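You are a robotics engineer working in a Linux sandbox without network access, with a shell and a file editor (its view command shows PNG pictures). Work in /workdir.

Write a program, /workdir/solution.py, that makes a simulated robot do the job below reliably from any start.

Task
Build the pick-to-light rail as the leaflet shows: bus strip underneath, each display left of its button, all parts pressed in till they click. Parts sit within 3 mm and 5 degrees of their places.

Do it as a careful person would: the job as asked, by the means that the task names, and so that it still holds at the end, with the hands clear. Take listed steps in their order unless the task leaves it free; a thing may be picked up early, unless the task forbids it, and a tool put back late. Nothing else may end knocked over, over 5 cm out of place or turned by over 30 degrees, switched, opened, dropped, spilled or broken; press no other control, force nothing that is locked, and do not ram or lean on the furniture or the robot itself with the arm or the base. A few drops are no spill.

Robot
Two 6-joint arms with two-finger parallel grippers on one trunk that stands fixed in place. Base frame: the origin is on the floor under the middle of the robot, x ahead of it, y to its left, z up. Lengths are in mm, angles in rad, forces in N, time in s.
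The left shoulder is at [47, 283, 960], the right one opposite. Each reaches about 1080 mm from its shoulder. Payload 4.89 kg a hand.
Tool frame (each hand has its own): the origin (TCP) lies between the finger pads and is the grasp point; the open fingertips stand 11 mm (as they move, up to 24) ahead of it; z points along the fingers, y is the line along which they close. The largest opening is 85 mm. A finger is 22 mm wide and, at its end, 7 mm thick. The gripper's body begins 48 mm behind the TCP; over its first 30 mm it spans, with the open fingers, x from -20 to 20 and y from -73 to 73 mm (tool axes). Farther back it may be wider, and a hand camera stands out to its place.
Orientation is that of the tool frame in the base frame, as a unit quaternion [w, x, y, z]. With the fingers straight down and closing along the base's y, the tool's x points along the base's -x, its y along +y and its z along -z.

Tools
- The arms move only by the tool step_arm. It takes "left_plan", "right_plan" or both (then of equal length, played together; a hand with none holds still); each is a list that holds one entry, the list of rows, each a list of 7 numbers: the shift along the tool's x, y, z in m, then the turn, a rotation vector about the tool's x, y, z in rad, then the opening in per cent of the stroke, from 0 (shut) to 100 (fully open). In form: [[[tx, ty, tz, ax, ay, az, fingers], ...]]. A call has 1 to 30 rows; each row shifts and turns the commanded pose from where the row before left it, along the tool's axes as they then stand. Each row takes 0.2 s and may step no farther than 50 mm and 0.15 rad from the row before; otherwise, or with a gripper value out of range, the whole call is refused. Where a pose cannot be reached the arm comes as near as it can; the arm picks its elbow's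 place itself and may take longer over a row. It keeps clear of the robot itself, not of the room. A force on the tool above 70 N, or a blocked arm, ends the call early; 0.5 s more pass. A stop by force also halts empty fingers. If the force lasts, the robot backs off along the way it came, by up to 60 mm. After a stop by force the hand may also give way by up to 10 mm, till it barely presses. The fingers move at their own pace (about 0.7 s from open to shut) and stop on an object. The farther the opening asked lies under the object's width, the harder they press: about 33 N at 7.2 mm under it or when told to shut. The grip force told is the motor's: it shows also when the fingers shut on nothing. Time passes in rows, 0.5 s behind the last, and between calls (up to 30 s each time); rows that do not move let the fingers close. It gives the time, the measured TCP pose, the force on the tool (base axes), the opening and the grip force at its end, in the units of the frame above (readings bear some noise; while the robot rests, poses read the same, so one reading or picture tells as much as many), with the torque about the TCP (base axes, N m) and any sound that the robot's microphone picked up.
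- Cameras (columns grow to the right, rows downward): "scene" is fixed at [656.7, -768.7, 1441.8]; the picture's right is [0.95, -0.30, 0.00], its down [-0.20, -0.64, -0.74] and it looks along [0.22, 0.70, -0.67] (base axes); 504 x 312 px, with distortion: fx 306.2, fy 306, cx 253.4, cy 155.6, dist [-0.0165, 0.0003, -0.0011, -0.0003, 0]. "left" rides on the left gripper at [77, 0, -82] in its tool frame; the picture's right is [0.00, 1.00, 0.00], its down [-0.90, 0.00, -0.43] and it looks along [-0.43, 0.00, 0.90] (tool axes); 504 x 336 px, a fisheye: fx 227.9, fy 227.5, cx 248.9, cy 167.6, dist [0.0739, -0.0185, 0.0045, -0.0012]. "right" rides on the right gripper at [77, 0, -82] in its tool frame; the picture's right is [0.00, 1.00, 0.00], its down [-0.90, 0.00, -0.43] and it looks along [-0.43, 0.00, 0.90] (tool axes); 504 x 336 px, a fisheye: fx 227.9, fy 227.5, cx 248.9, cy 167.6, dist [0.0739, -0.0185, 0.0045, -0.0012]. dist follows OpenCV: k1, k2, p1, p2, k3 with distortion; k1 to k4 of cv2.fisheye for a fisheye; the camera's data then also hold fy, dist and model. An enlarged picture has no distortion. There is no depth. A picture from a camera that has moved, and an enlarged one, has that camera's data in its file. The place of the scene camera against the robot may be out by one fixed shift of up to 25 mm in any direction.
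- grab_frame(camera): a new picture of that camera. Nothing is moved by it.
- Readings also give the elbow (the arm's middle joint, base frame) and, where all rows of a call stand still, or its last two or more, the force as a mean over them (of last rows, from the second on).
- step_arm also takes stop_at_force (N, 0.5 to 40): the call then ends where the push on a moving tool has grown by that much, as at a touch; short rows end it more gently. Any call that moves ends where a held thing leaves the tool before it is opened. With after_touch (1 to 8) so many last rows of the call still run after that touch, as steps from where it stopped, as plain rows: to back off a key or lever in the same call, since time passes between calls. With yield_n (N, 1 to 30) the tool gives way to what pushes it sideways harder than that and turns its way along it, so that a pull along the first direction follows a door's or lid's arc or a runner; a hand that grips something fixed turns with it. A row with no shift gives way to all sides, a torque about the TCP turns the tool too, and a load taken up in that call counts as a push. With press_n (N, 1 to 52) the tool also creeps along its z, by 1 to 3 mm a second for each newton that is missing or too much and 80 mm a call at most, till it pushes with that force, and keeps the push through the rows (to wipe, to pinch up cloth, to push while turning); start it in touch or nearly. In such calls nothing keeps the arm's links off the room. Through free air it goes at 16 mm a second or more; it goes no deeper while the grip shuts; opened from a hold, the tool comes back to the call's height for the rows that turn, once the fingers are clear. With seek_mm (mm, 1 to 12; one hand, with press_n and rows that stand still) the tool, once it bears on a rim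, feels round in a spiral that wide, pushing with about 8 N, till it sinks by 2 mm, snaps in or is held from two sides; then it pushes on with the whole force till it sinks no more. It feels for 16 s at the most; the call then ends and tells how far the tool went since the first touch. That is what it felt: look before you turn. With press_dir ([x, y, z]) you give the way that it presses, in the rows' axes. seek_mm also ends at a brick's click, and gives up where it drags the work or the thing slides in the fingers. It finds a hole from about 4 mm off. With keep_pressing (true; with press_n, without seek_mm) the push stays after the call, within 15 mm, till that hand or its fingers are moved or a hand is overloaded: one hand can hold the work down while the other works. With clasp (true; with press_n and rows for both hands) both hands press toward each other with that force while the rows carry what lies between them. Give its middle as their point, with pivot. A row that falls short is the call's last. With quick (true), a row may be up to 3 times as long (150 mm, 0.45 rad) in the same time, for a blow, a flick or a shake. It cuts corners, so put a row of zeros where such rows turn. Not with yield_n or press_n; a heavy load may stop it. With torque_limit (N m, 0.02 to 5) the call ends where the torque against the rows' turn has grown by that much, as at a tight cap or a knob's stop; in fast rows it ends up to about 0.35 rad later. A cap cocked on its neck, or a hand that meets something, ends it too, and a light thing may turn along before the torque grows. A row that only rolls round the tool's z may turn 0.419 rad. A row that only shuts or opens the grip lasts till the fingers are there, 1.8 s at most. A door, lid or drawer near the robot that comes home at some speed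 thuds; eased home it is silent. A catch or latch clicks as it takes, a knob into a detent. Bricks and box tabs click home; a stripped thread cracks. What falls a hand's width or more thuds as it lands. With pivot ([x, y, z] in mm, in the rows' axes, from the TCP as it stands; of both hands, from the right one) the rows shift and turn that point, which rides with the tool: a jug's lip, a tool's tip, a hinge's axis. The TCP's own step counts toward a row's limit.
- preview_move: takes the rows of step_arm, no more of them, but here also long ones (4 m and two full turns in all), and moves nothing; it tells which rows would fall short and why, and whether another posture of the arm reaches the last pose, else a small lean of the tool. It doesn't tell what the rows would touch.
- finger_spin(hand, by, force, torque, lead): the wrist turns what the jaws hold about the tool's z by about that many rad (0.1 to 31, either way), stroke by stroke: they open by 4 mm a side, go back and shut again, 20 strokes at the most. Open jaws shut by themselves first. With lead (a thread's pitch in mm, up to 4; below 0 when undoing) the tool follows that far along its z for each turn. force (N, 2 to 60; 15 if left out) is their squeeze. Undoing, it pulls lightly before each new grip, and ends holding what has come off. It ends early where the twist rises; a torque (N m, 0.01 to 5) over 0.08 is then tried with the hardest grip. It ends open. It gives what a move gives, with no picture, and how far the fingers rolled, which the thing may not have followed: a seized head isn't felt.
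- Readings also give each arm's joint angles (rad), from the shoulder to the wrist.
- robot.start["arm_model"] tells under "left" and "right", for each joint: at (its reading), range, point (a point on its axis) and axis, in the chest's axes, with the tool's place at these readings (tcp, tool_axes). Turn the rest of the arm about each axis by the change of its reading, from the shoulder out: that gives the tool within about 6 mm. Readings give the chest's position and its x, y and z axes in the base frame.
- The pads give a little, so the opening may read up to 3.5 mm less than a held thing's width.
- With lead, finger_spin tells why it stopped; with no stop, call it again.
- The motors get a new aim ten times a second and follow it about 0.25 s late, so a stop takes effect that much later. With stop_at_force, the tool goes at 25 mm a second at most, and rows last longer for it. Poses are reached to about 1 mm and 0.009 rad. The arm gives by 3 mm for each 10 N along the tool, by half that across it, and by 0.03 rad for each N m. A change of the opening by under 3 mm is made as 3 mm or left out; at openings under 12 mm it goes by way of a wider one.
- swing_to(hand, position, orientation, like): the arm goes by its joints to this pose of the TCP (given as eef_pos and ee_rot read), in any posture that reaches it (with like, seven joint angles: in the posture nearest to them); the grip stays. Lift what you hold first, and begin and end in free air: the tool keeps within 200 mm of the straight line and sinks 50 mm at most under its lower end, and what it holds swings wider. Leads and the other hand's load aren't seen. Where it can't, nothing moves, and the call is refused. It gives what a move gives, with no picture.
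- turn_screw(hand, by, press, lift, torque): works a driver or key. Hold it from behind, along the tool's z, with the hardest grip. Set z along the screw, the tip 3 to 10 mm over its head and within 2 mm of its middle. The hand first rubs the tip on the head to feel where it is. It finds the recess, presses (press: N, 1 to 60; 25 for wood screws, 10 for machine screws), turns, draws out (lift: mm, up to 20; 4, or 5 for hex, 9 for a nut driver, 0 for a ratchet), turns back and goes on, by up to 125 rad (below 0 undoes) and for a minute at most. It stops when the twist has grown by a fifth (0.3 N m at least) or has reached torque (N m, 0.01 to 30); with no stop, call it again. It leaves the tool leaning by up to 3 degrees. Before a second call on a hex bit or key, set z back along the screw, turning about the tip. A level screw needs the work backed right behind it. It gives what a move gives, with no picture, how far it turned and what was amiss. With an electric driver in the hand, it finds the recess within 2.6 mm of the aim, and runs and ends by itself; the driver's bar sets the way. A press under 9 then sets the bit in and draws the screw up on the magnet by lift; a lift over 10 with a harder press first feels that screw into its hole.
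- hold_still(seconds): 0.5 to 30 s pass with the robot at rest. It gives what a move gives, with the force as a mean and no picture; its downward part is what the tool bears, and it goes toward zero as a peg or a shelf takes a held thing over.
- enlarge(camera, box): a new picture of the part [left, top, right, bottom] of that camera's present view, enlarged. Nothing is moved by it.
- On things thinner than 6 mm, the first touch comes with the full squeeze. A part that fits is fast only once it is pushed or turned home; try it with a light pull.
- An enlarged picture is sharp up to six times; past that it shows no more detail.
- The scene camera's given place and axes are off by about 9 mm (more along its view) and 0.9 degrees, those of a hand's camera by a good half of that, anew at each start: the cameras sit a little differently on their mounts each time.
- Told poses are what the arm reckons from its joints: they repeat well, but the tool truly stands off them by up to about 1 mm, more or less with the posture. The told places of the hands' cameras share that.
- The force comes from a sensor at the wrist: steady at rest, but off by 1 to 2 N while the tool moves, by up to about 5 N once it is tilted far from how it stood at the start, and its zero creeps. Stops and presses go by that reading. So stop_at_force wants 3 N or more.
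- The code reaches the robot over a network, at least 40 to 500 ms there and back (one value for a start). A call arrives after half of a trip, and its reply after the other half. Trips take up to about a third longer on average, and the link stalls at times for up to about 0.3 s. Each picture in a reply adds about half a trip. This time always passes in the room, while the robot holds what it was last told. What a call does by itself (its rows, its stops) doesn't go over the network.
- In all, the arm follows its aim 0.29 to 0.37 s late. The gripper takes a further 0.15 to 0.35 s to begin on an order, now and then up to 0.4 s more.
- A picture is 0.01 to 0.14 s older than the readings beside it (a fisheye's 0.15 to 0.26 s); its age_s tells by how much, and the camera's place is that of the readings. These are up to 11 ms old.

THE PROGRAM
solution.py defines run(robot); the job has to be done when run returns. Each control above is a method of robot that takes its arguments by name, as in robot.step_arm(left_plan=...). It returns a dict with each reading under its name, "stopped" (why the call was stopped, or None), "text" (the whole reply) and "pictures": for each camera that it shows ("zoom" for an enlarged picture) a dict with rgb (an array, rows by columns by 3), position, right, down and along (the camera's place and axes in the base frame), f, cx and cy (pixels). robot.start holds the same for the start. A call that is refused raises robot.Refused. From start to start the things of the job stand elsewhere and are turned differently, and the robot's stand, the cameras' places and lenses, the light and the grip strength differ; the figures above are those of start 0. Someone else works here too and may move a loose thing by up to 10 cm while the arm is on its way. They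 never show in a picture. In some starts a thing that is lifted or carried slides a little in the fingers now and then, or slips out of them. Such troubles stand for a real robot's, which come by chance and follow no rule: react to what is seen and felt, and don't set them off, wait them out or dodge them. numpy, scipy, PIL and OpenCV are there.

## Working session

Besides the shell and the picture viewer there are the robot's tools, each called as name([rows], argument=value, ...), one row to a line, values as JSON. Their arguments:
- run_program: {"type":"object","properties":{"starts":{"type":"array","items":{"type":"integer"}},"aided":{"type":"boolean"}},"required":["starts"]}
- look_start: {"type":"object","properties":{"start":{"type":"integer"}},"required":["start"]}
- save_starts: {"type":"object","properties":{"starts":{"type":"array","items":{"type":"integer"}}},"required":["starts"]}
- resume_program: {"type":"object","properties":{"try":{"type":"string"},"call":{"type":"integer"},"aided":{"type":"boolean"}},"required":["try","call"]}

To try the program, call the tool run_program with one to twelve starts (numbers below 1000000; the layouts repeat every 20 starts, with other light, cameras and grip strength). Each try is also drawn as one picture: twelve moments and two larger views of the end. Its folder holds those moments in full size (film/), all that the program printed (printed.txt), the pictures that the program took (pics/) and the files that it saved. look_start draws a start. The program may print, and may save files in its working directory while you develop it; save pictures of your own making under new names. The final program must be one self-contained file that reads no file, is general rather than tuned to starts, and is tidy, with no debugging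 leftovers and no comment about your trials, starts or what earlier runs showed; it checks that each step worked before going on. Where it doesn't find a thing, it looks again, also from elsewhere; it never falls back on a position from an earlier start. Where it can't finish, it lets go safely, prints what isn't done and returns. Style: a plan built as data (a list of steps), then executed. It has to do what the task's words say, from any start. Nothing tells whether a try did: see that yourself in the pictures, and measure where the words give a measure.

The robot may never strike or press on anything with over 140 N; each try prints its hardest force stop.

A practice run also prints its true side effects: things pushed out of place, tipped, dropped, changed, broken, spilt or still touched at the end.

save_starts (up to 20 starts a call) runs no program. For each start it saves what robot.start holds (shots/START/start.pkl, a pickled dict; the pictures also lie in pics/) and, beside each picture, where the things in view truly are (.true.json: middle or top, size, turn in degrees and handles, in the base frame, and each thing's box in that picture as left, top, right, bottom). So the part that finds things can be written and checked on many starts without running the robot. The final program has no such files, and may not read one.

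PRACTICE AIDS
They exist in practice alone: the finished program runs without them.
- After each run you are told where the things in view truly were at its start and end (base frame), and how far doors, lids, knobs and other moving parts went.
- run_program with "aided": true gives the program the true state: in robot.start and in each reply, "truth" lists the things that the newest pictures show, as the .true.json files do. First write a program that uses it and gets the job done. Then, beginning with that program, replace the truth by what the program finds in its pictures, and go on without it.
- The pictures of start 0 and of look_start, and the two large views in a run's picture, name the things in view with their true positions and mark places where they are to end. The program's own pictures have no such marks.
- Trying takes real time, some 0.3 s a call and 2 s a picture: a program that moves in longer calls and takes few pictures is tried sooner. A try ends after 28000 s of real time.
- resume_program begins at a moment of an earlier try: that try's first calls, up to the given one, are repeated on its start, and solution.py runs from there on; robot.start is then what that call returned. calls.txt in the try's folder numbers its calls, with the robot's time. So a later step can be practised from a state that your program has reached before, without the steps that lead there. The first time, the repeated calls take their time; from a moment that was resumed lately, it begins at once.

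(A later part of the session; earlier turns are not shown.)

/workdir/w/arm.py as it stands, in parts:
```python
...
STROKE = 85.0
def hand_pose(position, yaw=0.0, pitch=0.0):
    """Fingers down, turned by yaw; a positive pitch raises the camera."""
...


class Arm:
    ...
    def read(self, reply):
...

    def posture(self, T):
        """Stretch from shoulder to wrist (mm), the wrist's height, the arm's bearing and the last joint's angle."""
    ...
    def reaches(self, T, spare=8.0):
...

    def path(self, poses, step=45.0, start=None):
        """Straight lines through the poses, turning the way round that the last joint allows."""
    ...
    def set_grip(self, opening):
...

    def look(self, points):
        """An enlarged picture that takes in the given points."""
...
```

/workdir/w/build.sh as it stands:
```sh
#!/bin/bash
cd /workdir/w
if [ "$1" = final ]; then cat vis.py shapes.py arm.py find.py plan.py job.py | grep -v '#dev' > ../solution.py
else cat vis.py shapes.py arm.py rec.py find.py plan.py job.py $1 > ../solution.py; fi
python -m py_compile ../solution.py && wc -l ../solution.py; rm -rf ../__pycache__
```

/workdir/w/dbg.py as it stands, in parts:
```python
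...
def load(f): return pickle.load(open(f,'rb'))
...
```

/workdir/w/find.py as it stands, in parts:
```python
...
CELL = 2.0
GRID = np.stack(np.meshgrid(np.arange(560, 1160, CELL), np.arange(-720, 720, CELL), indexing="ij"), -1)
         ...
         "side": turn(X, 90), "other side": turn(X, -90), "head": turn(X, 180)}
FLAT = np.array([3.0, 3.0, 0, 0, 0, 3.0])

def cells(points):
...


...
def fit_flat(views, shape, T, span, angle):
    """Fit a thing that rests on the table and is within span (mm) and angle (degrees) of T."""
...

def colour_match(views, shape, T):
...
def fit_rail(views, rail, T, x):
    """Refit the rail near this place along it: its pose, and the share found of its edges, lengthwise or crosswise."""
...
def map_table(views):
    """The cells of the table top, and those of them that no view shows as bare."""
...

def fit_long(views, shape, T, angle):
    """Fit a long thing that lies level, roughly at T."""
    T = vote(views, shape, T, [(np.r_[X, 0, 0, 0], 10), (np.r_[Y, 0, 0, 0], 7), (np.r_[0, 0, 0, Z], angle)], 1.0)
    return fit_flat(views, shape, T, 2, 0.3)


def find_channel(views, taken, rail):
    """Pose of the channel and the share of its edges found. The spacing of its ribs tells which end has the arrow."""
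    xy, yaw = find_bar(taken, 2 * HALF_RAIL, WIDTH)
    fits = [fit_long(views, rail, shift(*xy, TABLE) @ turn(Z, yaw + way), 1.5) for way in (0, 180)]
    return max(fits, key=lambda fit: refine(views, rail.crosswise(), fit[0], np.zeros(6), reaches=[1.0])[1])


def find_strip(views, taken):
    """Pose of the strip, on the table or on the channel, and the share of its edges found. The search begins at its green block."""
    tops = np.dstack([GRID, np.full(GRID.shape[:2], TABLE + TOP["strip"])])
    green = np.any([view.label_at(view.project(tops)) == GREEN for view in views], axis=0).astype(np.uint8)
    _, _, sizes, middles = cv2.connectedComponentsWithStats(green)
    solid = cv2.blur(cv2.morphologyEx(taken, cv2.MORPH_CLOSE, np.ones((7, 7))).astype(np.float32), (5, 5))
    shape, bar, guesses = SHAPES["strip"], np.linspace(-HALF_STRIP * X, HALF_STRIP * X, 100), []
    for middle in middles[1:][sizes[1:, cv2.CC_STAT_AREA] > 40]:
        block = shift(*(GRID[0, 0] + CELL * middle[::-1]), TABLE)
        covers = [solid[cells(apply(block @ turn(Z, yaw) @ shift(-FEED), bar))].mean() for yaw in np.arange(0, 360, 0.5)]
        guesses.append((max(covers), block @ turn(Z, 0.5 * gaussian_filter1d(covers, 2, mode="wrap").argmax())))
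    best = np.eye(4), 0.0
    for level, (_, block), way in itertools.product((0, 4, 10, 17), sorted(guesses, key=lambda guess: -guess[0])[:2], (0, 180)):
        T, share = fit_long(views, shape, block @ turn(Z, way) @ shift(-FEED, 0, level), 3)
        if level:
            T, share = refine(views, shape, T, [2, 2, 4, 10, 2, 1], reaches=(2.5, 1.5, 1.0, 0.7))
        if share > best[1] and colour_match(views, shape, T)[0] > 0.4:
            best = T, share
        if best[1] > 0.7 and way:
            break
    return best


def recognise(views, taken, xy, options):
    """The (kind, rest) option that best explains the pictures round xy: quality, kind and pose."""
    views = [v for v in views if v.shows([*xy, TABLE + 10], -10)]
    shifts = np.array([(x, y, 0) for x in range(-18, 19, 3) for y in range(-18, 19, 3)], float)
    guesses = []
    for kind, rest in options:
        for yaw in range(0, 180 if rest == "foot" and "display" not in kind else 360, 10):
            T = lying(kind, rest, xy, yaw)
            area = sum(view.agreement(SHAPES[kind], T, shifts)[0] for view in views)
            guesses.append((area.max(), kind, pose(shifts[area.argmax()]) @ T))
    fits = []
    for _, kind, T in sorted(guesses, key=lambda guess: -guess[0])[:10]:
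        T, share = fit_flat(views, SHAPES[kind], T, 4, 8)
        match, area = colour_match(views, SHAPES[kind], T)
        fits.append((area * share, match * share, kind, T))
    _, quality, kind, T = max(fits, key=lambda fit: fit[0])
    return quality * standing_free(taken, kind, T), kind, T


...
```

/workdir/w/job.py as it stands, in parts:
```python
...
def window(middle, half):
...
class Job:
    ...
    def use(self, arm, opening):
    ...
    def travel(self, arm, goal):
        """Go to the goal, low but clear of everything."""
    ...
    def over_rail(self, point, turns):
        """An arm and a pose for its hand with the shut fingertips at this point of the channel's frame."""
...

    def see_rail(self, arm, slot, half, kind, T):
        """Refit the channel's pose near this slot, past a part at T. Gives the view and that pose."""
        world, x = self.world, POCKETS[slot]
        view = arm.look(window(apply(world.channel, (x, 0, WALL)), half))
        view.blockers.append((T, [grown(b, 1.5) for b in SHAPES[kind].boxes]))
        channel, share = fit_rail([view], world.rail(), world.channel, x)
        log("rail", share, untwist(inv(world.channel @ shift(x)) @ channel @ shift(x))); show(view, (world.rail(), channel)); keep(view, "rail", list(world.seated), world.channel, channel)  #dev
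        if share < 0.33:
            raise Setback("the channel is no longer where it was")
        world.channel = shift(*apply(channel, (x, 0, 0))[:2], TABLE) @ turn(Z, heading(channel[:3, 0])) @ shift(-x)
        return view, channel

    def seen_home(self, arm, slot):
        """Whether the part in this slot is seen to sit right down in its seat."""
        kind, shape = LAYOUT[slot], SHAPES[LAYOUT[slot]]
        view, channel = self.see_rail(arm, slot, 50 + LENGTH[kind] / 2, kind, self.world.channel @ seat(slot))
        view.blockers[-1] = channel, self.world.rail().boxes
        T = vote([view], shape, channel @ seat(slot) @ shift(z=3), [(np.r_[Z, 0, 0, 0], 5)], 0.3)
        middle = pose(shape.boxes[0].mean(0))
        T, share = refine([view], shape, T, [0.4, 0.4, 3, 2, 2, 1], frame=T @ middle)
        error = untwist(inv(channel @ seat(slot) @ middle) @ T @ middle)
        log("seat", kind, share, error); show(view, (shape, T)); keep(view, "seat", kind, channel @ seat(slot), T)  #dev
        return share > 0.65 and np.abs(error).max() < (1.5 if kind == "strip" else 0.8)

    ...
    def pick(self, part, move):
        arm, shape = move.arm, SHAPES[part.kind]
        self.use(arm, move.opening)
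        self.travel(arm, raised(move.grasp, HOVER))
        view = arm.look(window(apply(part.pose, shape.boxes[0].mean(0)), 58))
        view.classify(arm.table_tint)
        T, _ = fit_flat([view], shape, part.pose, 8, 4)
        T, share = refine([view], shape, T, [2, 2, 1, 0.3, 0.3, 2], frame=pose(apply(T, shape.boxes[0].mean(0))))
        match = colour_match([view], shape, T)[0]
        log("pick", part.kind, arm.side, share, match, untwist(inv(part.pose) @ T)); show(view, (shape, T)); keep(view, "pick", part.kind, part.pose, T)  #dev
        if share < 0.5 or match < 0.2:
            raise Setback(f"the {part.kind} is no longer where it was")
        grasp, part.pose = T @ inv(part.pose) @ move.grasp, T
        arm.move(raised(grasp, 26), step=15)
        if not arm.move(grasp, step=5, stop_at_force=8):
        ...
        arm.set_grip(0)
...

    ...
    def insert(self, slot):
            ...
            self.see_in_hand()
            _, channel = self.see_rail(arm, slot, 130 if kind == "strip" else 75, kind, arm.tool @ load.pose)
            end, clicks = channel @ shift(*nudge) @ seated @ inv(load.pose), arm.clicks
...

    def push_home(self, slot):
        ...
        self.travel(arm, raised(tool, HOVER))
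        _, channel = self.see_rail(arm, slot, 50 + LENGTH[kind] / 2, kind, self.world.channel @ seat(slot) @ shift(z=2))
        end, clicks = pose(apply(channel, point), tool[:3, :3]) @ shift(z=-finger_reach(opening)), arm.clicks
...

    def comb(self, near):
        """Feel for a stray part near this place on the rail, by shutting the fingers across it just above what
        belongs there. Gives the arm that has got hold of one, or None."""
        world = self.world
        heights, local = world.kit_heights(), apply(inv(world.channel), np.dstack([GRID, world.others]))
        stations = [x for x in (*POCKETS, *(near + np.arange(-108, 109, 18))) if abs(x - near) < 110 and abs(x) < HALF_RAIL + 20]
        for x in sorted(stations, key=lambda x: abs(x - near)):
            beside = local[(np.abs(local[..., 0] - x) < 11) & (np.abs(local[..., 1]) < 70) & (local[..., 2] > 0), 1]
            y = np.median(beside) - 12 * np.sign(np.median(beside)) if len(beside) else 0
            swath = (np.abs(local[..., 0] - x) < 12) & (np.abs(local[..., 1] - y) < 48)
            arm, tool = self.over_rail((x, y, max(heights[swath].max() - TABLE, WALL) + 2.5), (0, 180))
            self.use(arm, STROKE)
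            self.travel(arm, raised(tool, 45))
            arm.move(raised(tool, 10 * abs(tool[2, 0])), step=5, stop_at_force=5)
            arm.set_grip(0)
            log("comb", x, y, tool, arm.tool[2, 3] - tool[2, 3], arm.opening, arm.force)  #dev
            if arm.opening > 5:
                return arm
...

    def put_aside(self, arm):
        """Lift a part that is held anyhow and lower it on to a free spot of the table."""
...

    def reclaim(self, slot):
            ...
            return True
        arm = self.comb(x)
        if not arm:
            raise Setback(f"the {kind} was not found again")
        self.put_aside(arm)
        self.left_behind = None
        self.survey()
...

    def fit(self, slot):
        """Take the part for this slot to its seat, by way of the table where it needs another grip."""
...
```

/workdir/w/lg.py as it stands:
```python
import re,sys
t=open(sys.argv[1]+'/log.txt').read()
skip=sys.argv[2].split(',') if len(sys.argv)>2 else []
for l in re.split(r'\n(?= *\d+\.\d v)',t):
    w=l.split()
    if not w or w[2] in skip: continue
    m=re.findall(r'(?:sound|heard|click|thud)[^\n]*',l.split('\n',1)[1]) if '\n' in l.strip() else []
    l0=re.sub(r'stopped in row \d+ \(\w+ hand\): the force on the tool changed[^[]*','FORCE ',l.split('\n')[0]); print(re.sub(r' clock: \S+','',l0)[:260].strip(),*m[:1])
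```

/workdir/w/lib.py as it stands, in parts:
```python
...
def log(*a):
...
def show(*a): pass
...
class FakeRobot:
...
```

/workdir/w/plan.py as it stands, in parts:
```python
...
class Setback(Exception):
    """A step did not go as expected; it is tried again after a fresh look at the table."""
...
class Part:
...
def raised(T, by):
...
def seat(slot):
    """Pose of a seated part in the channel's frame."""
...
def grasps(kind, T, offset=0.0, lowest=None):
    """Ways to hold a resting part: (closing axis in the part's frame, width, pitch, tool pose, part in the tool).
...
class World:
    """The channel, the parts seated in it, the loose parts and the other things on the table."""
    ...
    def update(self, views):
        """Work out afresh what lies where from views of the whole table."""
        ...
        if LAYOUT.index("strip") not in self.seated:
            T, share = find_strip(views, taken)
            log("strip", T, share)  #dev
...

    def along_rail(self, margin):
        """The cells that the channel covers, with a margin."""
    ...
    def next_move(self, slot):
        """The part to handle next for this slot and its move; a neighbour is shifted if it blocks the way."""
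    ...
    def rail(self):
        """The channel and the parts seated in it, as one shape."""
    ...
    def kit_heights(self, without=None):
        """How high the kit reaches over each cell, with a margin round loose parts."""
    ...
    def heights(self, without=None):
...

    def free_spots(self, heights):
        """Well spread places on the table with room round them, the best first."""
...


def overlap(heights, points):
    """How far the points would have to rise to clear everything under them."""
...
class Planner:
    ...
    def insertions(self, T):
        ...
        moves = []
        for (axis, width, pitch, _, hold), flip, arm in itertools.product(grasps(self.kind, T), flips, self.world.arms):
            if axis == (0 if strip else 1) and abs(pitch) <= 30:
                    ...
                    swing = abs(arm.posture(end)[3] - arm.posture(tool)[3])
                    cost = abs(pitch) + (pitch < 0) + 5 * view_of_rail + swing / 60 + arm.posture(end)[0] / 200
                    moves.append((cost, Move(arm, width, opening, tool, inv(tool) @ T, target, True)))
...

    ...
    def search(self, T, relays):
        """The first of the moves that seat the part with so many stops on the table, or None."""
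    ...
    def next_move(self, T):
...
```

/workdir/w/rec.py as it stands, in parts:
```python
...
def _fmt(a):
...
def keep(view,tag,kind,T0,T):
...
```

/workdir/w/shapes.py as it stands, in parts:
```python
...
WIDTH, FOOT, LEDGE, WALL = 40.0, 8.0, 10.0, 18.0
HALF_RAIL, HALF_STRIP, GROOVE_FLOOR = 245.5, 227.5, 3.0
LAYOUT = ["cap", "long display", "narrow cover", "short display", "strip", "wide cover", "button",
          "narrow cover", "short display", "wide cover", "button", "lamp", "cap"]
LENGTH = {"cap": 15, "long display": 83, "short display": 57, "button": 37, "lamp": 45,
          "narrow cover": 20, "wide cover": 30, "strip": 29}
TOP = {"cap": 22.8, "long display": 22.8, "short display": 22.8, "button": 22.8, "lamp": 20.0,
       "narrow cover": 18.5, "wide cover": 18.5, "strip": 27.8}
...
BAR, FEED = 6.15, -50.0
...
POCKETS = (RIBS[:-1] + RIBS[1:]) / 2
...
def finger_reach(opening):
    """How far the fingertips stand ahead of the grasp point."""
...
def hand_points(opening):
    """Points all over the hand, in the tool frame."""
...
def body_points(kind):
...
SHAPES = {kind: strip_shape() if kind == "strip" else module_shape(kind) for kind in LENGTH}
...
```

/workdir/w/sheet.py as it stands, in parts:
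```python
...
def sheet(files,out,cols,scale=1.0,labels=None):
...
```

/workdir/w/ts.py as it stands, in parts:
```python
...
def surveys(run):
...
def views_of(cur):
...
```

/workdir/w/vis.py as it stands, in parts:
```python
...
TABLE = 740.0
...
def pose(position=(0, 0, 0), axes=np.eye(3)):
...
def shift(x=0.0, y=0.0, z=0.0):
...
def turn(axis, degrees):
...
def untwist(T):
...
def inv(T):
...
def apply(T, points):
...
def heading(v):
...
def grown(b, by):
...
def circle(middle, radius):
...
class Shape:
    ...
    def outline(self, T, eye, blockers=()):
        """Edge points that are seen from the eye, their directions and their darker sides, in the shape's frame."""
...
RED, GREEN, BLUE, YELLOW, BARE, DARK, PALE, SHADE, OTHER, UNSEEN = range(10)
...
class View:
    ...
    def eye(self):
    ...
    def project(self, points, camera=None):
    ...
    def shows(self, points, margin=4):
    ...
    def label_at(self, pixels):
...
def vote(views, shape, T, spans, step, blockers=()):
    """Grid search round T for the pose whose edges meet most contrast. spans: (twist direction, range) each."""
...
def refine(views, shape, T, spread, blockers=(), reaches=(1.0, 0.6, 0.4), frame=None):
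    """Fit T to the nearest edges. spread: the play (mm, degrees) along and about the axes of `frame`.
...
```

View /tmp/s.png

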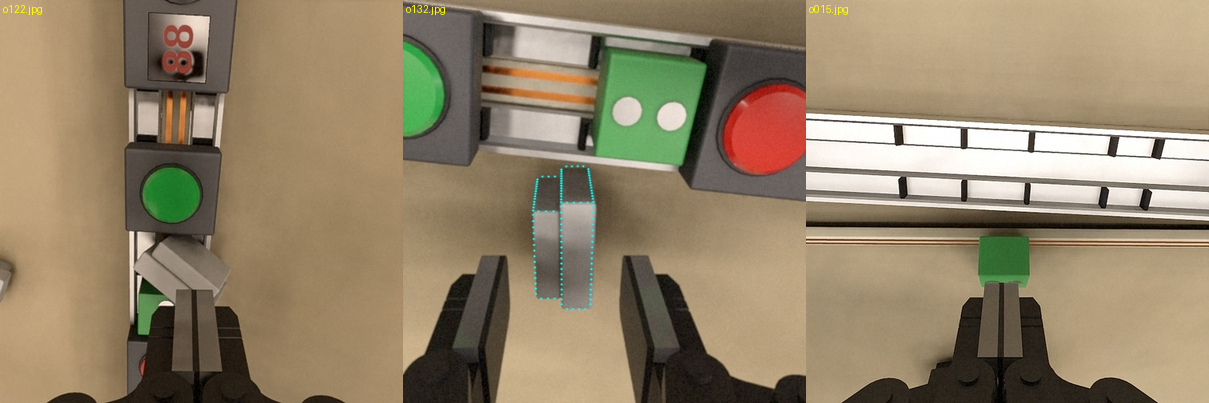

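```bash
cd /workdir/w; cat ts.py; python lg.py ../runs/021_start7 | grep -E "channel|move" | awk '$1<510' | tail -4 | cut -c1-150; grep -h " pick " ../runs/01[89]*/log.txt ../runs/02*/log.txt | python -c "
import sys,re
R=[]
for l in sys.stdin:
    m=re.search(r'pick (.*?) (left|right) (\S+) (\S+) \[(.*)\]',l)
    if m: R.append((float(m[3]),float(m[4]),m[1],m[5][:18]))
print(len(R))
for r in sorted(R)[:22]: print(r)
print([r[:3] for r in sorted(R,key=lambda r:r[1]) if r[0]>.45][:12])
"
```

```text
from lib import *
import sys
M=load('mounts.pkl')
def surveys(run):
    D=[load(f) for f in sorted(glob.glob(f'../runs/{run}/v*.pkl'))]; s=int(run.split('start')[1])
    if run.startswith('010'):
        yield 0,[(d,M[s,d['side']]) for i,d in enumerate(D) if i not in(4,11)]; return
    cur=[]; mounts={d['side']:d['mount'] for d in D}
    for i,d in enumerate(D):
        if d['tag']=='survey': cur.append((d,mounts[d['side']]))
        if len(cur)==12: yield i,cur; cur=[]
def views_of(cur):
    V=[]
    for side in('left','right'):
        W=[mkview(d,m) for d,m in cur if d['side']==side]
        tint=np.median([v.tints()[::8,::8] for v in W],axis=(0,1,2))[:2]
        for v in W: v.classify(tint)
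        V+=W
    return V
if __name__=='__main__':
  import lib
  for run in sys.argv[1:]:
    s=int(run.split('start')[1]); i,cur=next(surveys(run)); V=views_of(cur); w=World([]); got=[]
    lib.log=lambda *a: got.append(a); t0=time.time(); w.update(V)
    L=layout(s%20); out=[]
    for _,kind,q,T,fr in [g for g in got if g[0]=='found']:
        c=apply(T,body_points(kind)).mean(0); t=min(L,key=lambda t:np.linalg.norm(t['centre'][:2]-c[:2]))
        ok=KN[t['name']]==kind and np.linalg.norm(t['centre'][:2]-c[:2])<6 and abs(T[2,2]-(kind!='cap'))<.1
        if not ok or q<.45 or fr<.9: out.append(f"{'' if ok else 'FALSE '}{kind} {q:.2f}/{fr:.2f}"+('' if ok else f' {c[:2].round()}'))
    print(run,len(w.loose),[round(g[2],2) for g in got if g[0]!='found'],out,round(time.time()-t0),flush=True)
379.4 v071 channel <820.5 266.9 740.0|-85.6 -0.0 -0.0> 0.72
447.5 v085 channel <820.8 266.6 740.0|-85.5 -0.0 0.0> 0.75
447.5 v085 move button 6 left True 54 <655.6 -70.7 772.6|-84.7 0.0 0.0> <822.0 251.7 750.0|94.5 0.0 -0.0>
489.0 v088 move button 10 right True 54 <869.0 -231.3 773.7|-69.6 10.0 -0.0> <832.5 103.6 750.0|94.4 0.0 0.0>
402
(0.04, -1.73, 'long display', '0.14 12.09 0.03 -0')
(0.08, -1.43, 'button', '-1.20 -11.48 0.11 ')
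(0.14, -1.57, 'long display', '6.21 8.34 0.02 -0.')
(0.17, -1.68, 'long display', '-2.16 -2.67 -0.08 ')
(0.22, -1.23, 'lamp', '6.25 -0.38 0.06 0.')
(0.32, -1.78, 'narrow cover', '-0.09 2.93 -0.11 -')
(0.54, 0.94, 'narrow cover', '-0.65 -2.79 -0.09 ')
(0.56, 0.71, 'cap', '-0.70 1.15 -1.88 -')
(0.56, 0.72, 'cap', '-0.48 -0.21 0.37 -')
(0.59, 0.96, 'cap', '0.03 0.06 -0.37 -0')
(0.59, 0.97, 'cap', '-0.21 1.75 -1.18 0')
(0.61, 0.83, 'narrow cover', '-0.12 0.26 -0.67 -')
(0.63, 0.97, 'cap', '-0.31 0.89 -1.23 -')
(0.64, 0.69, 'cap', '0.40 1.04 4.36 -0.')
(0.64, 0.77, 'strip', '0.17 0.35 -0.37 -0')
(0.64, 0.97, 'cap', '-0.33 1.04 -0.70 -')
(0.64, 0.99, 'cap', '-0.13 0.32 -0.21 -')
(0.64, 0.99, 'cap', '-0.13 0.49 0.28 0.')
(0.65, 0.13, 'wide cover', '-0.21 -0.20 -0.98 ')
(0.65, 0.81, 'cap', '-0.80 0.36 0.46 0.')
(0.65, 0.92, 'cap', '-1.40 1.55 0.63 1.')
(0.66, 0.05, 'wide cover', '0.27 -0.14 -0.60 -')
[(0.7, -0.11, 'wide cover'), (0.75, 0.01, 'wide cover'), (0.66, 0.05, 'wide cover'), (0.74, 0.09, 'wide cover'), (0.65, 0.13, 'wide cover'), (0.7, 0.13, 'wide cover'), (0.89, 0.53, 'lamp'), (0.9, 0.53, 'lamp'), (0.97, 0.54, 'lamp'), (0.94, 0.54, 'lamp'), (0.79, 0.54, 'lamp'), (0.93, 0.54, 'lamp')]
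```

```bash
cd /workdir/w; cat > tmp2.py <<'E'
from ts import *
from lib import _fmt
import lib
run='021_start7'
for i,cur in surveys(run):
    if i==85: break
V=views_of(cur); r=FakeRobot(7); job=Job(r); w=job.world; w.seated=[4,1,3,8,11]; w.update(V)
print([(p.kind,p.pose[:2,3].round()) for p in w.loose])
w.seated.append(6); w.loose=[p for p in w.loose if not(p.kind=='button' and p.pose[0,3]<700)]
part,move=w.next_move(10); print(move.arm.side,_fmt(move.grasp))
arm=move.arm; start=move.grasp; goal=raised(move.target@inv(move.hold),28); arm.aim=start
points=np.vstack([hand_points(40),apply(move.hold,body_points('button'))]); heights=w.heights(without=part)
def drawn_in(T, limit):
    out = np.array([min(T[0, 3], limit), T[1, 3]]) - arm.base[:2]
    xy = arm.base[:2] + out * min(1, 830 / np.linalg.norm(out))
    return hand_pose((*xy, T[2, 3]), heading(T[:3, 1]) - 90)
print(_fmt(goal),arm.posture(goal),arm.posture(start))
for route in [[goal]] + [[drawn_in(start, x), drawn_in(goal, x), goal] for x in (860, 760, 680, 620)]:
    level = max(T[2, 3] + overlap(heights, apply(T, points)) for T in arm.path(route, 10)) + 15
    way = [raised(T, max(level - T[2, 3], 0)) for T in [start, *route]]
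    print(level,[np.round(arm.posture(T)).tolist() for T in arm.path(way)[2:] if not arm.reaches(T,0)][:4])
E
python tmp2.py
```

```text
[('button', array([ 868., -229.])), ('narrow cover', array([968., 108.])), ('cap', array([727., 529.])), ('wide cover', array([ 631., -159.])), ('cap', array([719.,   2.])), ('narrow cover', array([953.,  29.])), ('wide cover', array([896., 448.])), ('button', array([656., -71.]))]
right <869.0 -231.3 773.7|-69.6 10.0 0.0>
<833.8 101.2 811.7|-85.5 10.0 0.0> (np.float64(807.7670461528497), np.float64(1044.3331060700195), np.float64(23.228622120786554), np.float64(108.99907624033796)) (np.float64(728.7711367848359), np.float64(1017.8089260899583), np.float64(1.0628998525072282), np.float64(70.40841403624765))
831.2627969072862 []
829.5959070660504 []
817.6529168504874 []
809.8627724858696 []
811.3326184013915 []
```

```bash
cd /workdir/w; cat > ed.py <<'E'
def sub(f,a,b):
    s=open(f).read(); assert s.count(a)==1,(f,a,s.count(a)); open(f,'w').write(s.replace(a,b))
def between(f,a,b,new):
    s=open(f).read(); i=s.index(a); j=s.index(b,i); open(f,'w').write(s[:i]+new+s[j:])
E
python - <<'E'
from ed import *
sub('job.py','if share < 0.5 or match < 0.2:','if share < 0.4 or match < -0.5:')
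between('find.py','def find_strip','def recognise','''def find_strip(views, taken, channel_cells, channel):
    """Pose of the strip, on the table or on the channel, and the share of its edges found.
    The search begins at its green block and follows what is taken from there, or else the channel."""
    tops = np.dstack([GRID, np.full(GRID.shape[:2], TABLE + TOP["strip"])])
    green = np.any([view.label_at(view.project(tops)) == GREEN for view in views], axis=0).astype(np.uint8)
    _, _, sizes, middles = cv2.connectedComponentsWithStats(green)
    solid = cv2.morphologyEx(taken & ~channel_cells, cv2.MORPH_CLOSE, np.ones((7, 7)))
    solid = cv2.blur(np.maximum(solid, 0.3 * channel_cells), (5, 5))
    shape, bar, guesses = SHAPES["strip"], np.linspace(-HALF_STRIP * X, HALF_STRIP * X, 100), []
    for middle in middles[1:][sizes[1:, cv2.CC_STAT_AREA] > 40]:
        block = shift(*(GRID[0, 0] + CELL * middle[::-1]), TABLE)
        covers = [solid[cells(apply(block @ turn(Z, yaw) @ shift(-FEED), bar))].mean() for yaw in np.arange(0, 360, 0.5)]
        guesses.append((max(covers), block @ turn(Z, 0.5 * gaussian_filter1d(covers, 2, mode="wrap").argmax())))
        if abs(apply(inv(channel), block[:3, 3])[1]) < 60:
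            guesses.append((0.6, pose(block[:3, 3], channel[:3, :3])))
    best, likely = (np.eye(4), 0.0), sorted(guesses, key=lambda guess: -guess[0])[:3]
    for level, (_, block), way in itertools.product((0, 4, 10, 17), likely, (0, 180)):
        T, share = fit_long(views, shape, block @ turn(Z, way) @ shift(-FEED, 0, level), 4)
        if level:
            T, share = refine(views, shape, T, [2, 2, 4, 10, 2, 1], reaches=(2.5, 1.5, 1.0, 0.7))
        if share > best[1] and colour_match(views, shape, T)[0] > 0.4:
            best = T, share
        if best[1] > 0.7 and way:
            break
    return best


''')
sub('plan.py','T, share = find_strip(views, taken)','T, share = find_strip(views, taken, self.along_rail(3), channel)')
sub('plan.py','''    def free_spots(self, heights):''','''    def comb_points(self, near):
        """Points along the rail, just above what belongs there, to feel for a stray part; the nearest first."""
        heights, local = self.kit_heights(), apply(inv(self.channel), np.dstack([GRID, self.others]))
        for x in sorted((*POCKETS, *np.arange(-252, 253, 18)), key=lambda x: abs(x - near)):
            beside = local[(np.abs(local[..., 0] - x) < 11) & (np.abs(local[..., 1]) < 70) & (local[..., 2] > 0), 1]
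            y = np.median(beside) - 12 * np.sign(np.median(beside)) if len(beside) else 0
            swath = (np.abs(local[..., 0] - x) < 14) & (np.abs(local[..., 1] - y) < 48)
            yield x, y, max(heights[swath].max() - TABLE, WALL) + 2.5

    def free_spots(self, heights):''')
between('job.py','    def see_rail','    def seen_home','''    def see_rail(self, arm, x, half, past=None):
        """Refit the channel's pose near this place along it, looking past a part. Gives the view and that pose."""
        world = self.world
        view = arm.look(window(apply(world.channel, (x, 0, WALL)), half))
        if past:
            view.blockers.append((past.pose, [grown(b, 1.5) for b in SHAPES[past.kind].boxes]))
        channel, share = fit_rail([view], world.rail(), world.channel, x)
        log("rail", share, untwist(inv(world.channel @ shift(x)) @ channel @ shift(x))); show(view, (world.rail(), channel)); keep(view, "rail", list(world.seated), world.channel, channel)  #dev
        if share < 0.33:
            raise Setback("the channel is no longer where it was")
        world.channel = shift(*apply(channel, (x, 0, 0))[:2], TABLE) @ turn(Z, heading(channel[:3, 0])) @ shift(-x)
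        return view, channel

    def see_seat(self, arm, slot):
        """Refit the channel's pose round the part that stands in this slot."""
        part = Part(LAYOUT[slot], self.world.channel @ seat(slot) @ shift(z=1))
        return self.see_rail(arm, POCKETS[slot], 50 + LENGTH[part.kind] / 2, part)

''')
sub('job.py','view, channel = self.see_rail(arm, slot, 50 + LENGTH[kind] / 2, kind, self.world.channel @ seat(slot))','view, channel = self.see_seat(arm, slot)')
sub('job.py','_, channel = self.see_rail(arm, slot, 50 + LENGTH[kind] / 2, kind, self.world.channel @ seat(slot) @ shift(z=2))','_, channel = self.see_seat(arm, slot)')
sub('job.py','_, channel = self.see_rail(arm, slot, 130 if kind == "strip" else 75, kind, arm.tool @ load.pose)','_, channel = self.see_rail(arm, POCKETS[slot], 130 if kind == "strip" else 75, Part(kind, arm.tool @ load.pose))')
between('job.py','    def comb','    def put_aside','''    def comb(self, near):
        """Feel for a stray part by shutting the fingers across the rail. Gives the arm that has got hold of one."""
        for point in self.world.comb_points(near):
            arm, tool = self.over_rail(point, (0, 180))
            self.use(arm, STROKE)
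            self.travel(arm, raised(tool, 45))
            _, channel = self.see_rail(arm, point[0], 110)
            tool = pose(apply(channel, point), tool[:3, :3]) @ shift(z=-finger_reach(0))
            arm.move(raised(tool, 10 * abs(tool[2, 0])), step=5, stop_at_force=5)
            arm.set_grip(0)
            log("comb", np.array(point), tool, arm.tool[2, 3] - tool[2, 3], arm.opening, arm.force)  #dev
            if arm.opening > 5:
                return arm
            arm.move(raised(arm.aim, 45), step=15)
        raise Setback("a part that left the hand was not found again")

''')
sub('job.py','''        arm = self.comb(x)
        if not arm:
            raise Setback(f"the {kind} was not found again")
        self.put_aside(arm)
''','''        self.put_aside(self.comb(x))
''')
E
cat > tst.py <<'E'
from ts import *
import lib
for spec in sys.argv[1:]:
    run,idx=spec.split(':'); s=int(run.split('start')[1]); cur=list(surveys(run))[int(idx)][1]; V=views_of(cur); t0=time.time()
    w=World([]); w.table_top,taken=map_table(V); w.channel,sh=find_channel(V,taken,w.rail()); T,share=find_strip(V,taken,w.along_rail(3),w.channel)
    tr=[t for d,_ in cur for t in (d['truth'] or []) if 'strip' in t['name']]
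    print(spec,lib._fmt(T),round(share,2),(tr[0]['centre'],tr[0]['yaw']) if tr else '',round(time.time()-t0),flush=True)
E
(python tst.py 021_start11:1 021_start11:2 021_start11:3 021_start19:1 021_start0:1 021_start0:2 020_start16:1 021_start11:0 021_start19:0 > /tmp/a.txt & python tst.py 018_start12:0 019_start10:0 019_start3:0 019_start6:0 019_start13:0 021_start2:0 021_start7:0 018_start15:0 018_start5:0 >/tmp/b.txt; wait); cat /tmp/a.txt /tmp/b.txt
```

```text
021_start11:1 <790.7 -13.3 740.0|-88.5 0.0 0.0> 0.81 ([786.0, -14.0, 754.0], -89.0) 6
021_start11:2 <790.6 -13.5 740.0|-88.6 0.0 0.0> 0.72 ([786.0, -14.0, 754.0], -89.0) 7
021_start11:3 <790.4 -12.9 740.0|-88.6 0.0 -0.0> 0.72 ([786.0, -14.0, 754.0], -89.0) 7
021_start19:1 <811.8 48.0 746.9|-90.2 -0.2 -8.2> 0.71 ([813.0, 49.0, 757.0], -90.0) 12
021_start0:1 <843.6 -35.2 740.0|-84.4 0.0 0.0> 0.73 ([843.0, -38.0, 757.0], -84.0) 5
021_start0:2 <798.9 -2.5 740.0|-83.3 0.0 -0.0> 0.82 ([799.0, -3.0, 754.0], -83.0) 5
020_start16:1 <813.6 -145.1 740.0|-91.4 0.0 0.0> 0.7 ([813.0, -146.0, 754.0], -92.0) 24
021_start11:0 <758.5 28.6 740.0|-92.5 -0.0 -0.0> 0.88 ([758.0, 28.0, 754.0], -93.0) 4
021_start19:0 <724.8 128.8 740.0|81.2 -0.0 0.0> 0.83 ([724.0, 129.0, 754.0], 81.0) 4
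018_start12:0 <797.4 125.8 740.0|88.1 0.0 0.0> 0.75 ([797.0, 127.0, 754.0], 88.0) 6
019_start10:0 <719.3 96.6 740.0|-90.4 -0.0 0.0> 0.9 ([719.0, 97.0, 754.0], -90.0) 4
019_start3:0 <727.9 145.8 740.0|-87.3 -0.0 -0.0> 0.87 ([728.0, 145.0, 754.0], -87.0) 5
019_start6:0 <715.7 79.3 740.0|-93.4 0.0 0.0> 0.82 ([714.0, 79.0, 754.0], -93.0) 5
019_start13:0 <733.1 37.5 740.0|-92.0 0.0 0.0> 0.87 ([733.0, 36.0, 754.0], -92.0) 5
021_start2:0 <648.0 24.7 740.0|94.4 0.0 0.0> 0.83 ([648.0, 25.0, 754.0], 95.0) 5
021_start7:0 <616.2 120.2 740.0|92.9 -0.0 0.0> 0.89 ([615.0, 120.0, 754.0], 93.0) 4
018_start15:0 <678.5 100.0 740.0|105.2 0.0 0.0> 0.98 ([678.0, 99.0, 754.0], 105.0) 4
018_start5:0 <663.6 -23.5 740.0|-84.5 -0.0 -0.0> 0.87 ([663.0, -23.0, 754.0], -85.0) 4
```

```bash
cd /workdir/w; cat > tmp3.py <<'E'
from ts import *
from sheet import sheet
cur=list(surveys('021_start11'))[1][1]; V=views_of(cur); T=shift(790.7,-13.3,740)@turn(Z,-88.5); T2=shift(786,-14,740)@turn(Z,-89)
sh=SHAPES['strip']; ims=[]
for v in V:
    c=apply(T,(FEED,0,10))
    if not v.shows(c,30): continue
    u0,v0=v.project(c).astype(int); im=cv2.resize((255*(v.rgb/255.)**0.7).astype(np.uint8),None,fx=4,fy=4,interpolation=cv2.INTER_CUBIC)
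    for j,TT in enumerate((T,)):
        for u,w in v.project(apply(TT,sh.outline(TT,v.eye,v.blockers)[0])): cv2.circle(im,(int((u*4+1.5)*16),int((w*4+1.5)*16)),16,[(0,255,255),(255,0,255)][j],-1,cv2.LINE_AA,4)
    ims.append(im[max(v0*4-180,0):v0*4+180,max(u0*4-180,0):u0*4+180])
sheet(ims[:4],'/tmp/s.png',4,1)
E
python tmp3.py
```

```text
(no output)
```

View /tmp/s.png

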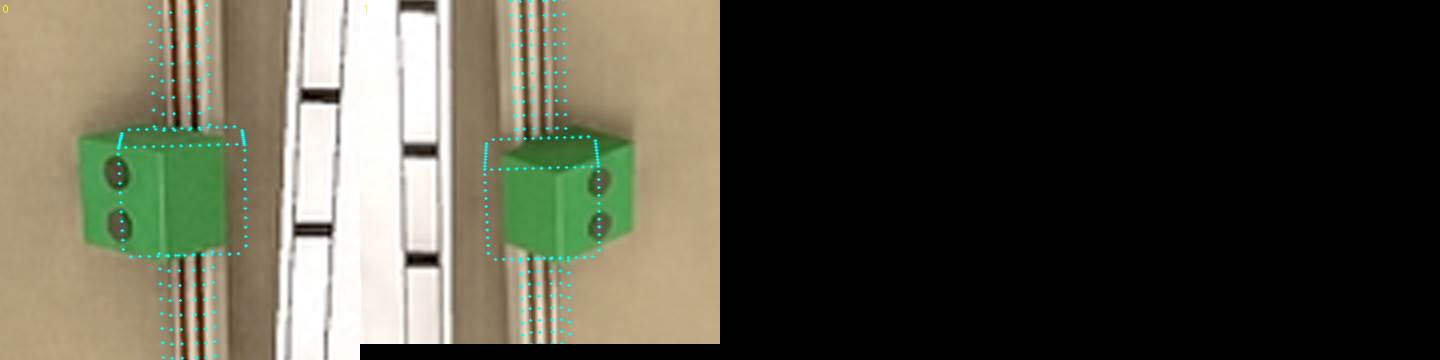

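```bash
cd /workdir/w; python - <<'E'
from ed import *
between('find.py','def fit_long','def find_channel','''def fit_long(views, shape, T, angle):
    """Fit a long thing whose x axis lies level, roughly at T."""
    up = T[2, :3]
    T = vote(views, shape, T, [(np.r_[X, 0, 0, 0], 10), (np.r_[np.cross(up, X), 0, 0, 0], 7), (np.r_[0, 0, 0, up], angle)], 1.0)
    return fit_flat(views, shape, T, 2, 0.3)


''')
between('find.py','    best, likely = ','def recognise','''    best, likely = (np.eye(4), 0.0), sorted(guesses, key=lambda guess: -guess[0])[:3]
    for (level, roll), (_, block), way in itertools.product(STRIP_RESTS, likely, (0, 180)):
        T = block @ turn(Z, way) @ shift(z=level + middle[2]) @ turn(X, roll) @ shift(*-middle)
        T, share = fit_long(views, shape, T, 4)
        if level or roll:
            T, share = refine(views, shape, T, [2, 2, 4, 10, 2, 1], reaches=(2.5, 1.5, 1.0, 0.7))
        quality = share * colour_match(views, shape, T)[0]
        log("strip try", level, roll, T, share, quality)  #dev
        best = max(best, (T, quality), key=lambda fit: fit[1])
        if best[1] > 0.6 and way:
            break
    return best


''')
sub('find.py','''    for middle in middles[1:][sizes[1:, cv2.CC_STAT_AREA] > 40]:
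        block = shift(*(GRID[0, 0] + CELL * middle[::-1]), TABLE)''','''    middle = shape.boxes[0].mean(0)
    for spot in spots[1:][sizes[1:, cv2.CC_STAT_AREA] > 40]:
        block = shift(*(GRID[0, 0] + CELL * spot[::-1]), TABLE)''')
sub('find.py','_, _, sizes, middles = cv2','_, _, sizes, spots = cv2')
sub('find.py','FLAT = np.array','STRIP_RESTS = ((0, 0), (0, 44), (0, -44), (4, 0), (10, 0), (17, 0))     # height over the table, roll\nFLAT = np.array')
sub('plan.py','itertools.product(grasps(self.kind, T), flips, self.world.arms)','itertools.product(grasps(self.kind, place), flips, self.world.arms)')
sub('plan.py','''                    cost = abs(pitch) + (pitch < 0) +''','''                    tilt = max(abs(pitch), np.degrees(np.arccos(min(-tool[2, 2], 1))))
                    cost = tilt + (pitch < 0) +''')
E
sed -i 's/^import lib$/import lib; lib.VERB[0]=len(sys.argv)<4/' tst.py; (python tst.py 021_start11:1 021_start0:1 > /tmp/a.txt & python tst.py 018_start12:0 020_start16:1 >/tmp/b.txt; wait); cat /tmp/a.txt /tmp/b.txt | awk '$NF>0.3'
```

```text
strip try 0 0 <790.7 -13.3 740.0|-88.5 0.0 0.0> 0.81 0.57
strip try 0 0 <788.1 87.3 740.0|91.5 -0.0 -0.0> 0.67 0.47
strip try 0 44 <795.9 -13.3 742.8|-88.6 0.1 43.0> 0.92 0.88
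021_start11:1 <795.9 -13.3 742.8|-88.6 0.1 43.0> 0.88 ([786.0, -14.0, 754.0], -89.0) 13
strip try 0 0 <843.6 -35.2 740.0|-84.4 0.0 0.0> 0.73 0.54
strip try 0 0 <834.1 64.3 740.0|95.5 -0.0 -0.0> 0.56 0.42
strip try 0 0 <837.9 64.7 740.0|91.4 -0.0 -0.0> 0.43 0.32
strip try 0 0 <842.0 -35.4 740.0|-87.3 -0.0 0.0> 0.49 0.37
strip try 0 44 <847.7 -36.8 744.0|-84.8 -0.6 37.0> 0.61 0.34
strip try 0 44 <824.4 61.4 747.6|95.3 0.6 47.9> 0.48 0.32
strip try 0 44 <852.3 -34.8 745.5|-86.3 0.9 41.8> 0.54 0.35
strip try 0 -44 <834.1 -37.7 746.8|-84.5 0.2 -46.0> 0.58 0.38
strip try 4 0 <842.1 -37.0 744.0|-84.2 0.0 -4.8> 0.73 0.57
strip try 4 0 <832.2 62.7 744.3|95.8 -0.2 4.0> 0.56 0.45
strip try 4 0 <834.7 62.6 743.5|94.3 0.6 0.3> 0.48 0.38
strip try 4 0 <839.0 -37.1 743.1|-86.4 0.2 -1.4> 0.52 0.37
strip try 10 0 <842.9 -39.0 749.4|-84.4 1.3 0.6> 0.73 0.51
strip try 10 0 <833.1 59.6 752.4|95.3 -0.2 -0.7> 0.56 0.39
strip try 10 0 <837.7 -35.3 750.1|-86.4 -0.2 -1.7> 0.50 0.34
strip try 17 0 <841.4 -40.8 753.5|-84.1 1.8 -2.2> 0.72 0.46
strip try 17 0 <831.1 57.5 757.1|95.6 0.0 1.7> 0.56 0.34
021_start0:1 <842.1 -37.0 744.0|-84.2 0.0 -4.8> 0.57 ([843.0, -38.0, 757.0], -84.0) 44
strip try 0 0 <797.4 125.8 740.0|88.1 0.0 0.0> 0.75 0.62
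strip try 0 0 <794.1 25.9 740.0|-91.9 0.0 -0.0> 0.66 0.54
018_start12:0 <797.4 125.8 740.0|88.1 0.0 0.0> 0.62 ([797.0, 127.0, 754.0], 88.0) 6
strip try 0 0 <813.6 -145.1 740.0|-91.4 0.0 0.0> 0.70 0.59
strip try 0 0 <816.0 -45.2 740.0|88.6 0.0 -0.0> 0.60 0.51
strip try 0 0 <813.6 -145.1 740.0|-91.4 0.0 0.0> 0.70 0.59
strip try 0 0 <816.0 -45.2 740.0|88.6 -0.0 -0.0> 0.60 0.51
strip try 0 -44 <806.7 -144.7 744.8|-91.4 0.0 -43.7> 0.59 0.31
strip try 0 -44 <806.7 -144.7 744.7|-91.4 0.0 -43.6> 0.59 0.31
strip try 4 0 <813.5 -144.9 740.9|-91.5 -0.7 0.4> 0.69 0.58
strip try 4 0 <816.0 -45.4 741.1|88.6 0.4 -0.3> 0.60 0.50
strip try 4 0 <813.5 -144.9 740.9|-91.5 -0.7 0.4> 0.69 0.58
strip try 4 0 <816.0 -45.4 741.1|88.6 0.4 -0.3> 0.60 0.50
strip try 10 0 <813.3 -145.6 745.1|-91.5 -1.0 1.3> 0.67 0.56
strip try 10 0 <815.8 -45.3 743.8|88.6 -0.0 -1.1> 0.59 0.49
strip try 10 0 <813.3 -145.6 745.3|-91.5 -1.2 1.3> 0.67 0.56
strip try 10 0 <815.8 -45.3 743.8|88.6 -0.0 -1.1> 0.59 0.49
strip try 17 0 <813.0 -146.0 748.7|-91.5 -1.2 1.6> 0.67 0.55
strip try 17 0 <815.5 -45.1 747.4|88.7 -0.8 -0.7> 0.59 0.50
strip try 17 0 <813.1 -146.0 748.7|-91.5 -1.2 1.7> 0.66 0.55
strip try 17 0 <815.5 -45.1 747.5|88.7 -0.8 -0.7> 0.59 0.50
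020_start16:1 <813.6 -145.1 740.0|-91.4 0.0 0.0> 0.59 ([813.0, -146.0, 754.0], -92.0) 48
```

```bash
cd /workdir/w; python - <<'E'
from ed import *
sub('find.py','''        T = block @ turn(Z, way) @ shift(z=level''','''        if level and best[1] > 0.58:
            break
        T = block @ turn(Z, way) @ shift(z=level''')
sub('find.py','''        quality = share * colour_match(views, shape, T)[0]
        log("strip try", level, roll, T, share, quality)  #dev
        best = max(best, (T, quality), key=lambda fit: fit[1])
        if best[1] > 0.6 and way:
            break
''','''        best = max(best, (T, share * colour_match(views, shape, T)[0]), key=lambda fit: fit[1])
''')
sub('find.py','on the table or on the channel, and the share of its edges found.','on the table or on the channel, and the quality of the fit.')
sub('plan.py','''            T, share = find_strip(views, taken, self.along_rail(3), channel)
            log("strip", T, share)  #dev
            if share > 0.45:''','''            T, quality = find_strip(views, taken, self.along_rail(3), channel)
            log("strip", T, quality)  #dev
            if quality > 0.36:''')
E
./build.sh inject.py
```

```text
1485 ../solution.py
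```

run_program(starts=[11,19,7], aided=true)

```text
start 11: the program ran to its end; ended at 1298 s after 581 calls; force stops 0; side effects: none; picture: runs/022_start11/film.png
truly, at the start (base frame, mm): light rail channel middle [832.0, 22.0, 749.0], turned -91.0 degrees; bus strip middle [758.0, 28.0, 754.0], turned -93.0 degrees; rail end cap middle [920.0, 156.0, 748.0], turned 46.0 degrees; long display module middle [867.0, -352.0, 751.0], turned -44.0 degrees; narrow blank cover middle [981.0, 53.0, 749.0], turned -102.0 degrees; short display module middle [683.0, 49.0, 751.0], turned -75.0 degrees; wide blank cover middle [948.0, -440.0, 749.0], turned 34.0 degrees; button module middle [1026.0, -211.0, 751.0], turned 171.0 degrees; narrow blank cover middle [923.0, -145.0, 749.0], turned 97.0 degrees; short display module middle [751.0, -390.0, 751.0], turned 0.0 degrees; wide blank cover middle [963.0, -30.0, 749.0], turned -169.0 degrees; button module middle [941.0, 246.0, 751.0], turned -10.0 degrees; bay lamp middle [714.0, 340.0, 757.0], turned -178.0 degrees; rail end cap middle [1010.0, 186.0, 748.0], turned 1.0 degrees
truly, at the end (base frame, mm): light rail channel middle [822.0, 21.0, 749.0], turned -91.0 degrees; bus strip middle [821.0, 20.0, 757.0], turned -91.0 degrees; rail end cap middle [827.0, 257.0, 762.0], turned 89.0 degrees; long display module middle [826.0, 207.0, 762.0], turned -92.0 degrees; narrow blank cover middle [981.0, 53.0, 749.0], turned -102.0 degrees; short display module middle [824.0, 114.0, 761.0], turned -92.0 degrees; wide blank cover middle [829.0, -107.0, 771.0], turned 158.0 degrees; button module middle [818.0, -142.0, 762.0], turned 89.0 degrees; short display module middle [820.0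, -63.0, 761.0], turned -91.0 degrees; wide blank cover middle [822.0, 40.0, 760.0], turned 89.0 degrees; button module middle [822.0, 6.0, 762.0], turned -91.0 degrees; bay lamp middle [817.0, -184.0, 767.0], turned -91.0 degrees; rail end cap middle [817.0, -215.0, 762.0], turned 89.0 degrees
fit the short display in place 4 from the arrow: injected drop
fit the button in place 7 from the arrow: injected drop
fit the wide cover in place 6 from the arrow: injected drop
fit the wide cover in place 10 from the arrow: injected drop
fit the wide cover in place 10 from the arrow: no wide cover was found
fit the wide cover in place 10 from the arrow: no wide cover was found
fit the wide cover in place 10 from the arrow: no wide cover was found
fit the wide cover in place 10 from the arrow: no wide cover was found
fit the wide cover in place 10 from the arrow: no wide cover was found
fit the wide cover in place 10 from the arrow: no wide cover was found
Not done: fit the wide cover in place 10 from the arrow; fit the narrow cover in place 3 from the arrow; fit the narrow cover in place 8 from the arrow

start 19: the program ran to its end; ended at 1298 s after 553 calls; force stops 0; side effects: none; picture: runs/022_start19/film.png
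truly, at the start (base frame, mm): light rail channel middle [813.0, 50.0, 749.0], turned -90.0 degrees; bus strip middle [724.0, 129.0, 754.0], turned 81.0 degrees; rail end cap middle [647.0, -182.0, 748.0], turned 26.0 degrees; long display module middle [827.0, -337.0, 751.0], turned 39.0 degrees; narrow blank cover middle [915.0, 92.0, 749.0], turned 68.0 degrees; short display module middle [889.0, 508.0, 751.0], turned 45.0 degrees; wide blank cover middle [924.0, -367.0, 749.0], turned -44.0 degrees; button module middle [893.0, -33.0, 751.0], turned -74.0 degrees; narrow blank cover middle [970.0, -68.0, 749.0], turned 67.0 degrees; short display module middle [945.0, -228.0, 751.0], turned -153.0 degrees; wide blank cover middle [787.0, 421.0, 749.0], turned -150.0 degrees; button module middle [927.0, 350.0, 751.0], turned -135.0 degrees; bay lamp middle [619.0, 179.0, 757.0], turned -119.0 degrees; rail end cap middle [988.0, 168.0, 748.0], turned 118.0 degrees
truly, at the end (base frame, mm): light rail channel middle [806.0, 48.0, 749.0], turned -91.0 degrees; bus strip middle [805.0, 49.0, 757.0], turned -91.0 degrees; rail end cap middle [803.0, -188.0, 762.0], turned -91.0 degrees; long display module middle [808.0, 234.0, 761.0], turned -91.0 degrees; narrow blank cover middle [807.0, 182.0, 760.0], turned 90.0 degrees; short display module middle [807.0, 142.0, 762.0], turned -90.0 degrees; wide blank cover middle [804.0, -80.0, 760.0], turned -91.0 degrees; button module middle [805.0, 34.0, 762.0], turned -91.0 degrees; narrow blank cover middle [805.0, 4.0, 760.0], turned 90.0 degrees; short display module middle [805.0, -36.0, 761.0], turned -90.0 degrees; wide blank cover middle [806.0, 68.0, 760.0], turned -91.0 degrees; button module middle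 [804.0, -114.0, 761.0], turned -91.0 degrees; bay lamp middle [803.0, -157.0, 767.0], turned -90.0 degrees; rail end cap middle [808.0, 284.0, 762.0], turned 89.0 degrees
fit the short display in place 4 from the arrow: the arm was stopped on its way: stopped in row 9 (left hand): the held thing left the tool; the commanded pose is now the measured one
fit the button in place 11 from the arrow: injected drop
fit the cap in place 13 from the arrow: injected drop
fit the wide cover in place 6 from the arrow: the wide cover is no longer where it was
fit the wide cover in place 6 from the arrow: injected drop
The rail is built.

start 7: the program ran to its end; ended at 1556 s after 760 calls; force stops 0; side effects: none; picture: runs/022_start7/film.png
truly, at the start (base frame, mm): light rail channel middle [822.0, 266.0, 749.0], turned -85.0 degrees; bus strip middle [615.0, 120.0, 754.0], turned 93.0 degrees; rail end cap middle [723.0, -8.0, 748.0], turned 115.0 degrees; long display module middle [748.0, -339.0, 751.0], turned 143.0 degrees; narrow blank cover middle [952.0, 28.0, 749.0], turned -6.0 degrees; short display module middle [708.0, 366.0, 751.0], turned 40.0 degrees; wide blank cover middle [630.0, -159.0, 749.0], turned 52.0 degrees; button module middle [867.0, -228.0, 751.0], turned -70.0 degrees; narrow blank cover middle [967.0, 108.0, 749.0], turned 79.0 degrees; short display module middle [705.0, -131.0, 751.0], turned 73.0 degrees; wide blank cover middle [896.0, 448.0, 749.0], turned 176.0 degrees; button module middle [717.0, 57.0, 751.0], turned -110.0 degrees; bay lamp middle [932.0, 304.0, 757.0], turned -165.0 degrees; rail end cap middle [738.0, 526.0, 748.0], turned 169.0 degrees
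truly, at the end (base frame, mm): light rail channel middle [808.0, 264.0, 749.0], turned -83.0 degrees; bus strip middle [807.0, 264.0, 757.0], turned -83.0 degrees; rail end cap middle [836.0, 30.0, 762.0], turned 97.0 degrees; long display module middle [785.0, 449.0, 761.0], turned -83.0 degrees; narrow blank cover middle [813.0, 220.0, 760.0], turned 97.0 degrees; short display module middle [797.0, 357.0, 762.0], turned -84.0 degrees; wide blank cover middle [823.0, 137.0, 760.0], turned 97.0 degrees; button module middle [828.0, 103.0, 761.0], turned -83.0 degrees; narrow blank cover middle [792.0, 397.0, 760.0], turned 97.0 degrees; short display module middle [818.0, 181.0, 761.0], turned -83.0 degrees; wide blank cover middle [805.0, 284.0, 760.0], turned 97.0 degrees; button module middle [810.0, 249.0, 761.0], turned -83.0 degrees; bay lamp middle [833.0, 61.0, 767.0], turned 97.0 degrees; rail end cap middle [779.0, 499.0, 762.0], turned -84.0 degrees
fit the short display in place 4 from the arrow: the short display is no longer where it was
fit the lamp in place 12 from the arrow: injected drop
fit the button in place 7 from the arrow: injected drop
fit the cap in place 1 from the arrow: injected drop
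fit the cap in place 1 from the arrow: a part that left the hand was not found again
fit the narrow cover in place 8 from the arrow: injected drop
The rail is built.
```

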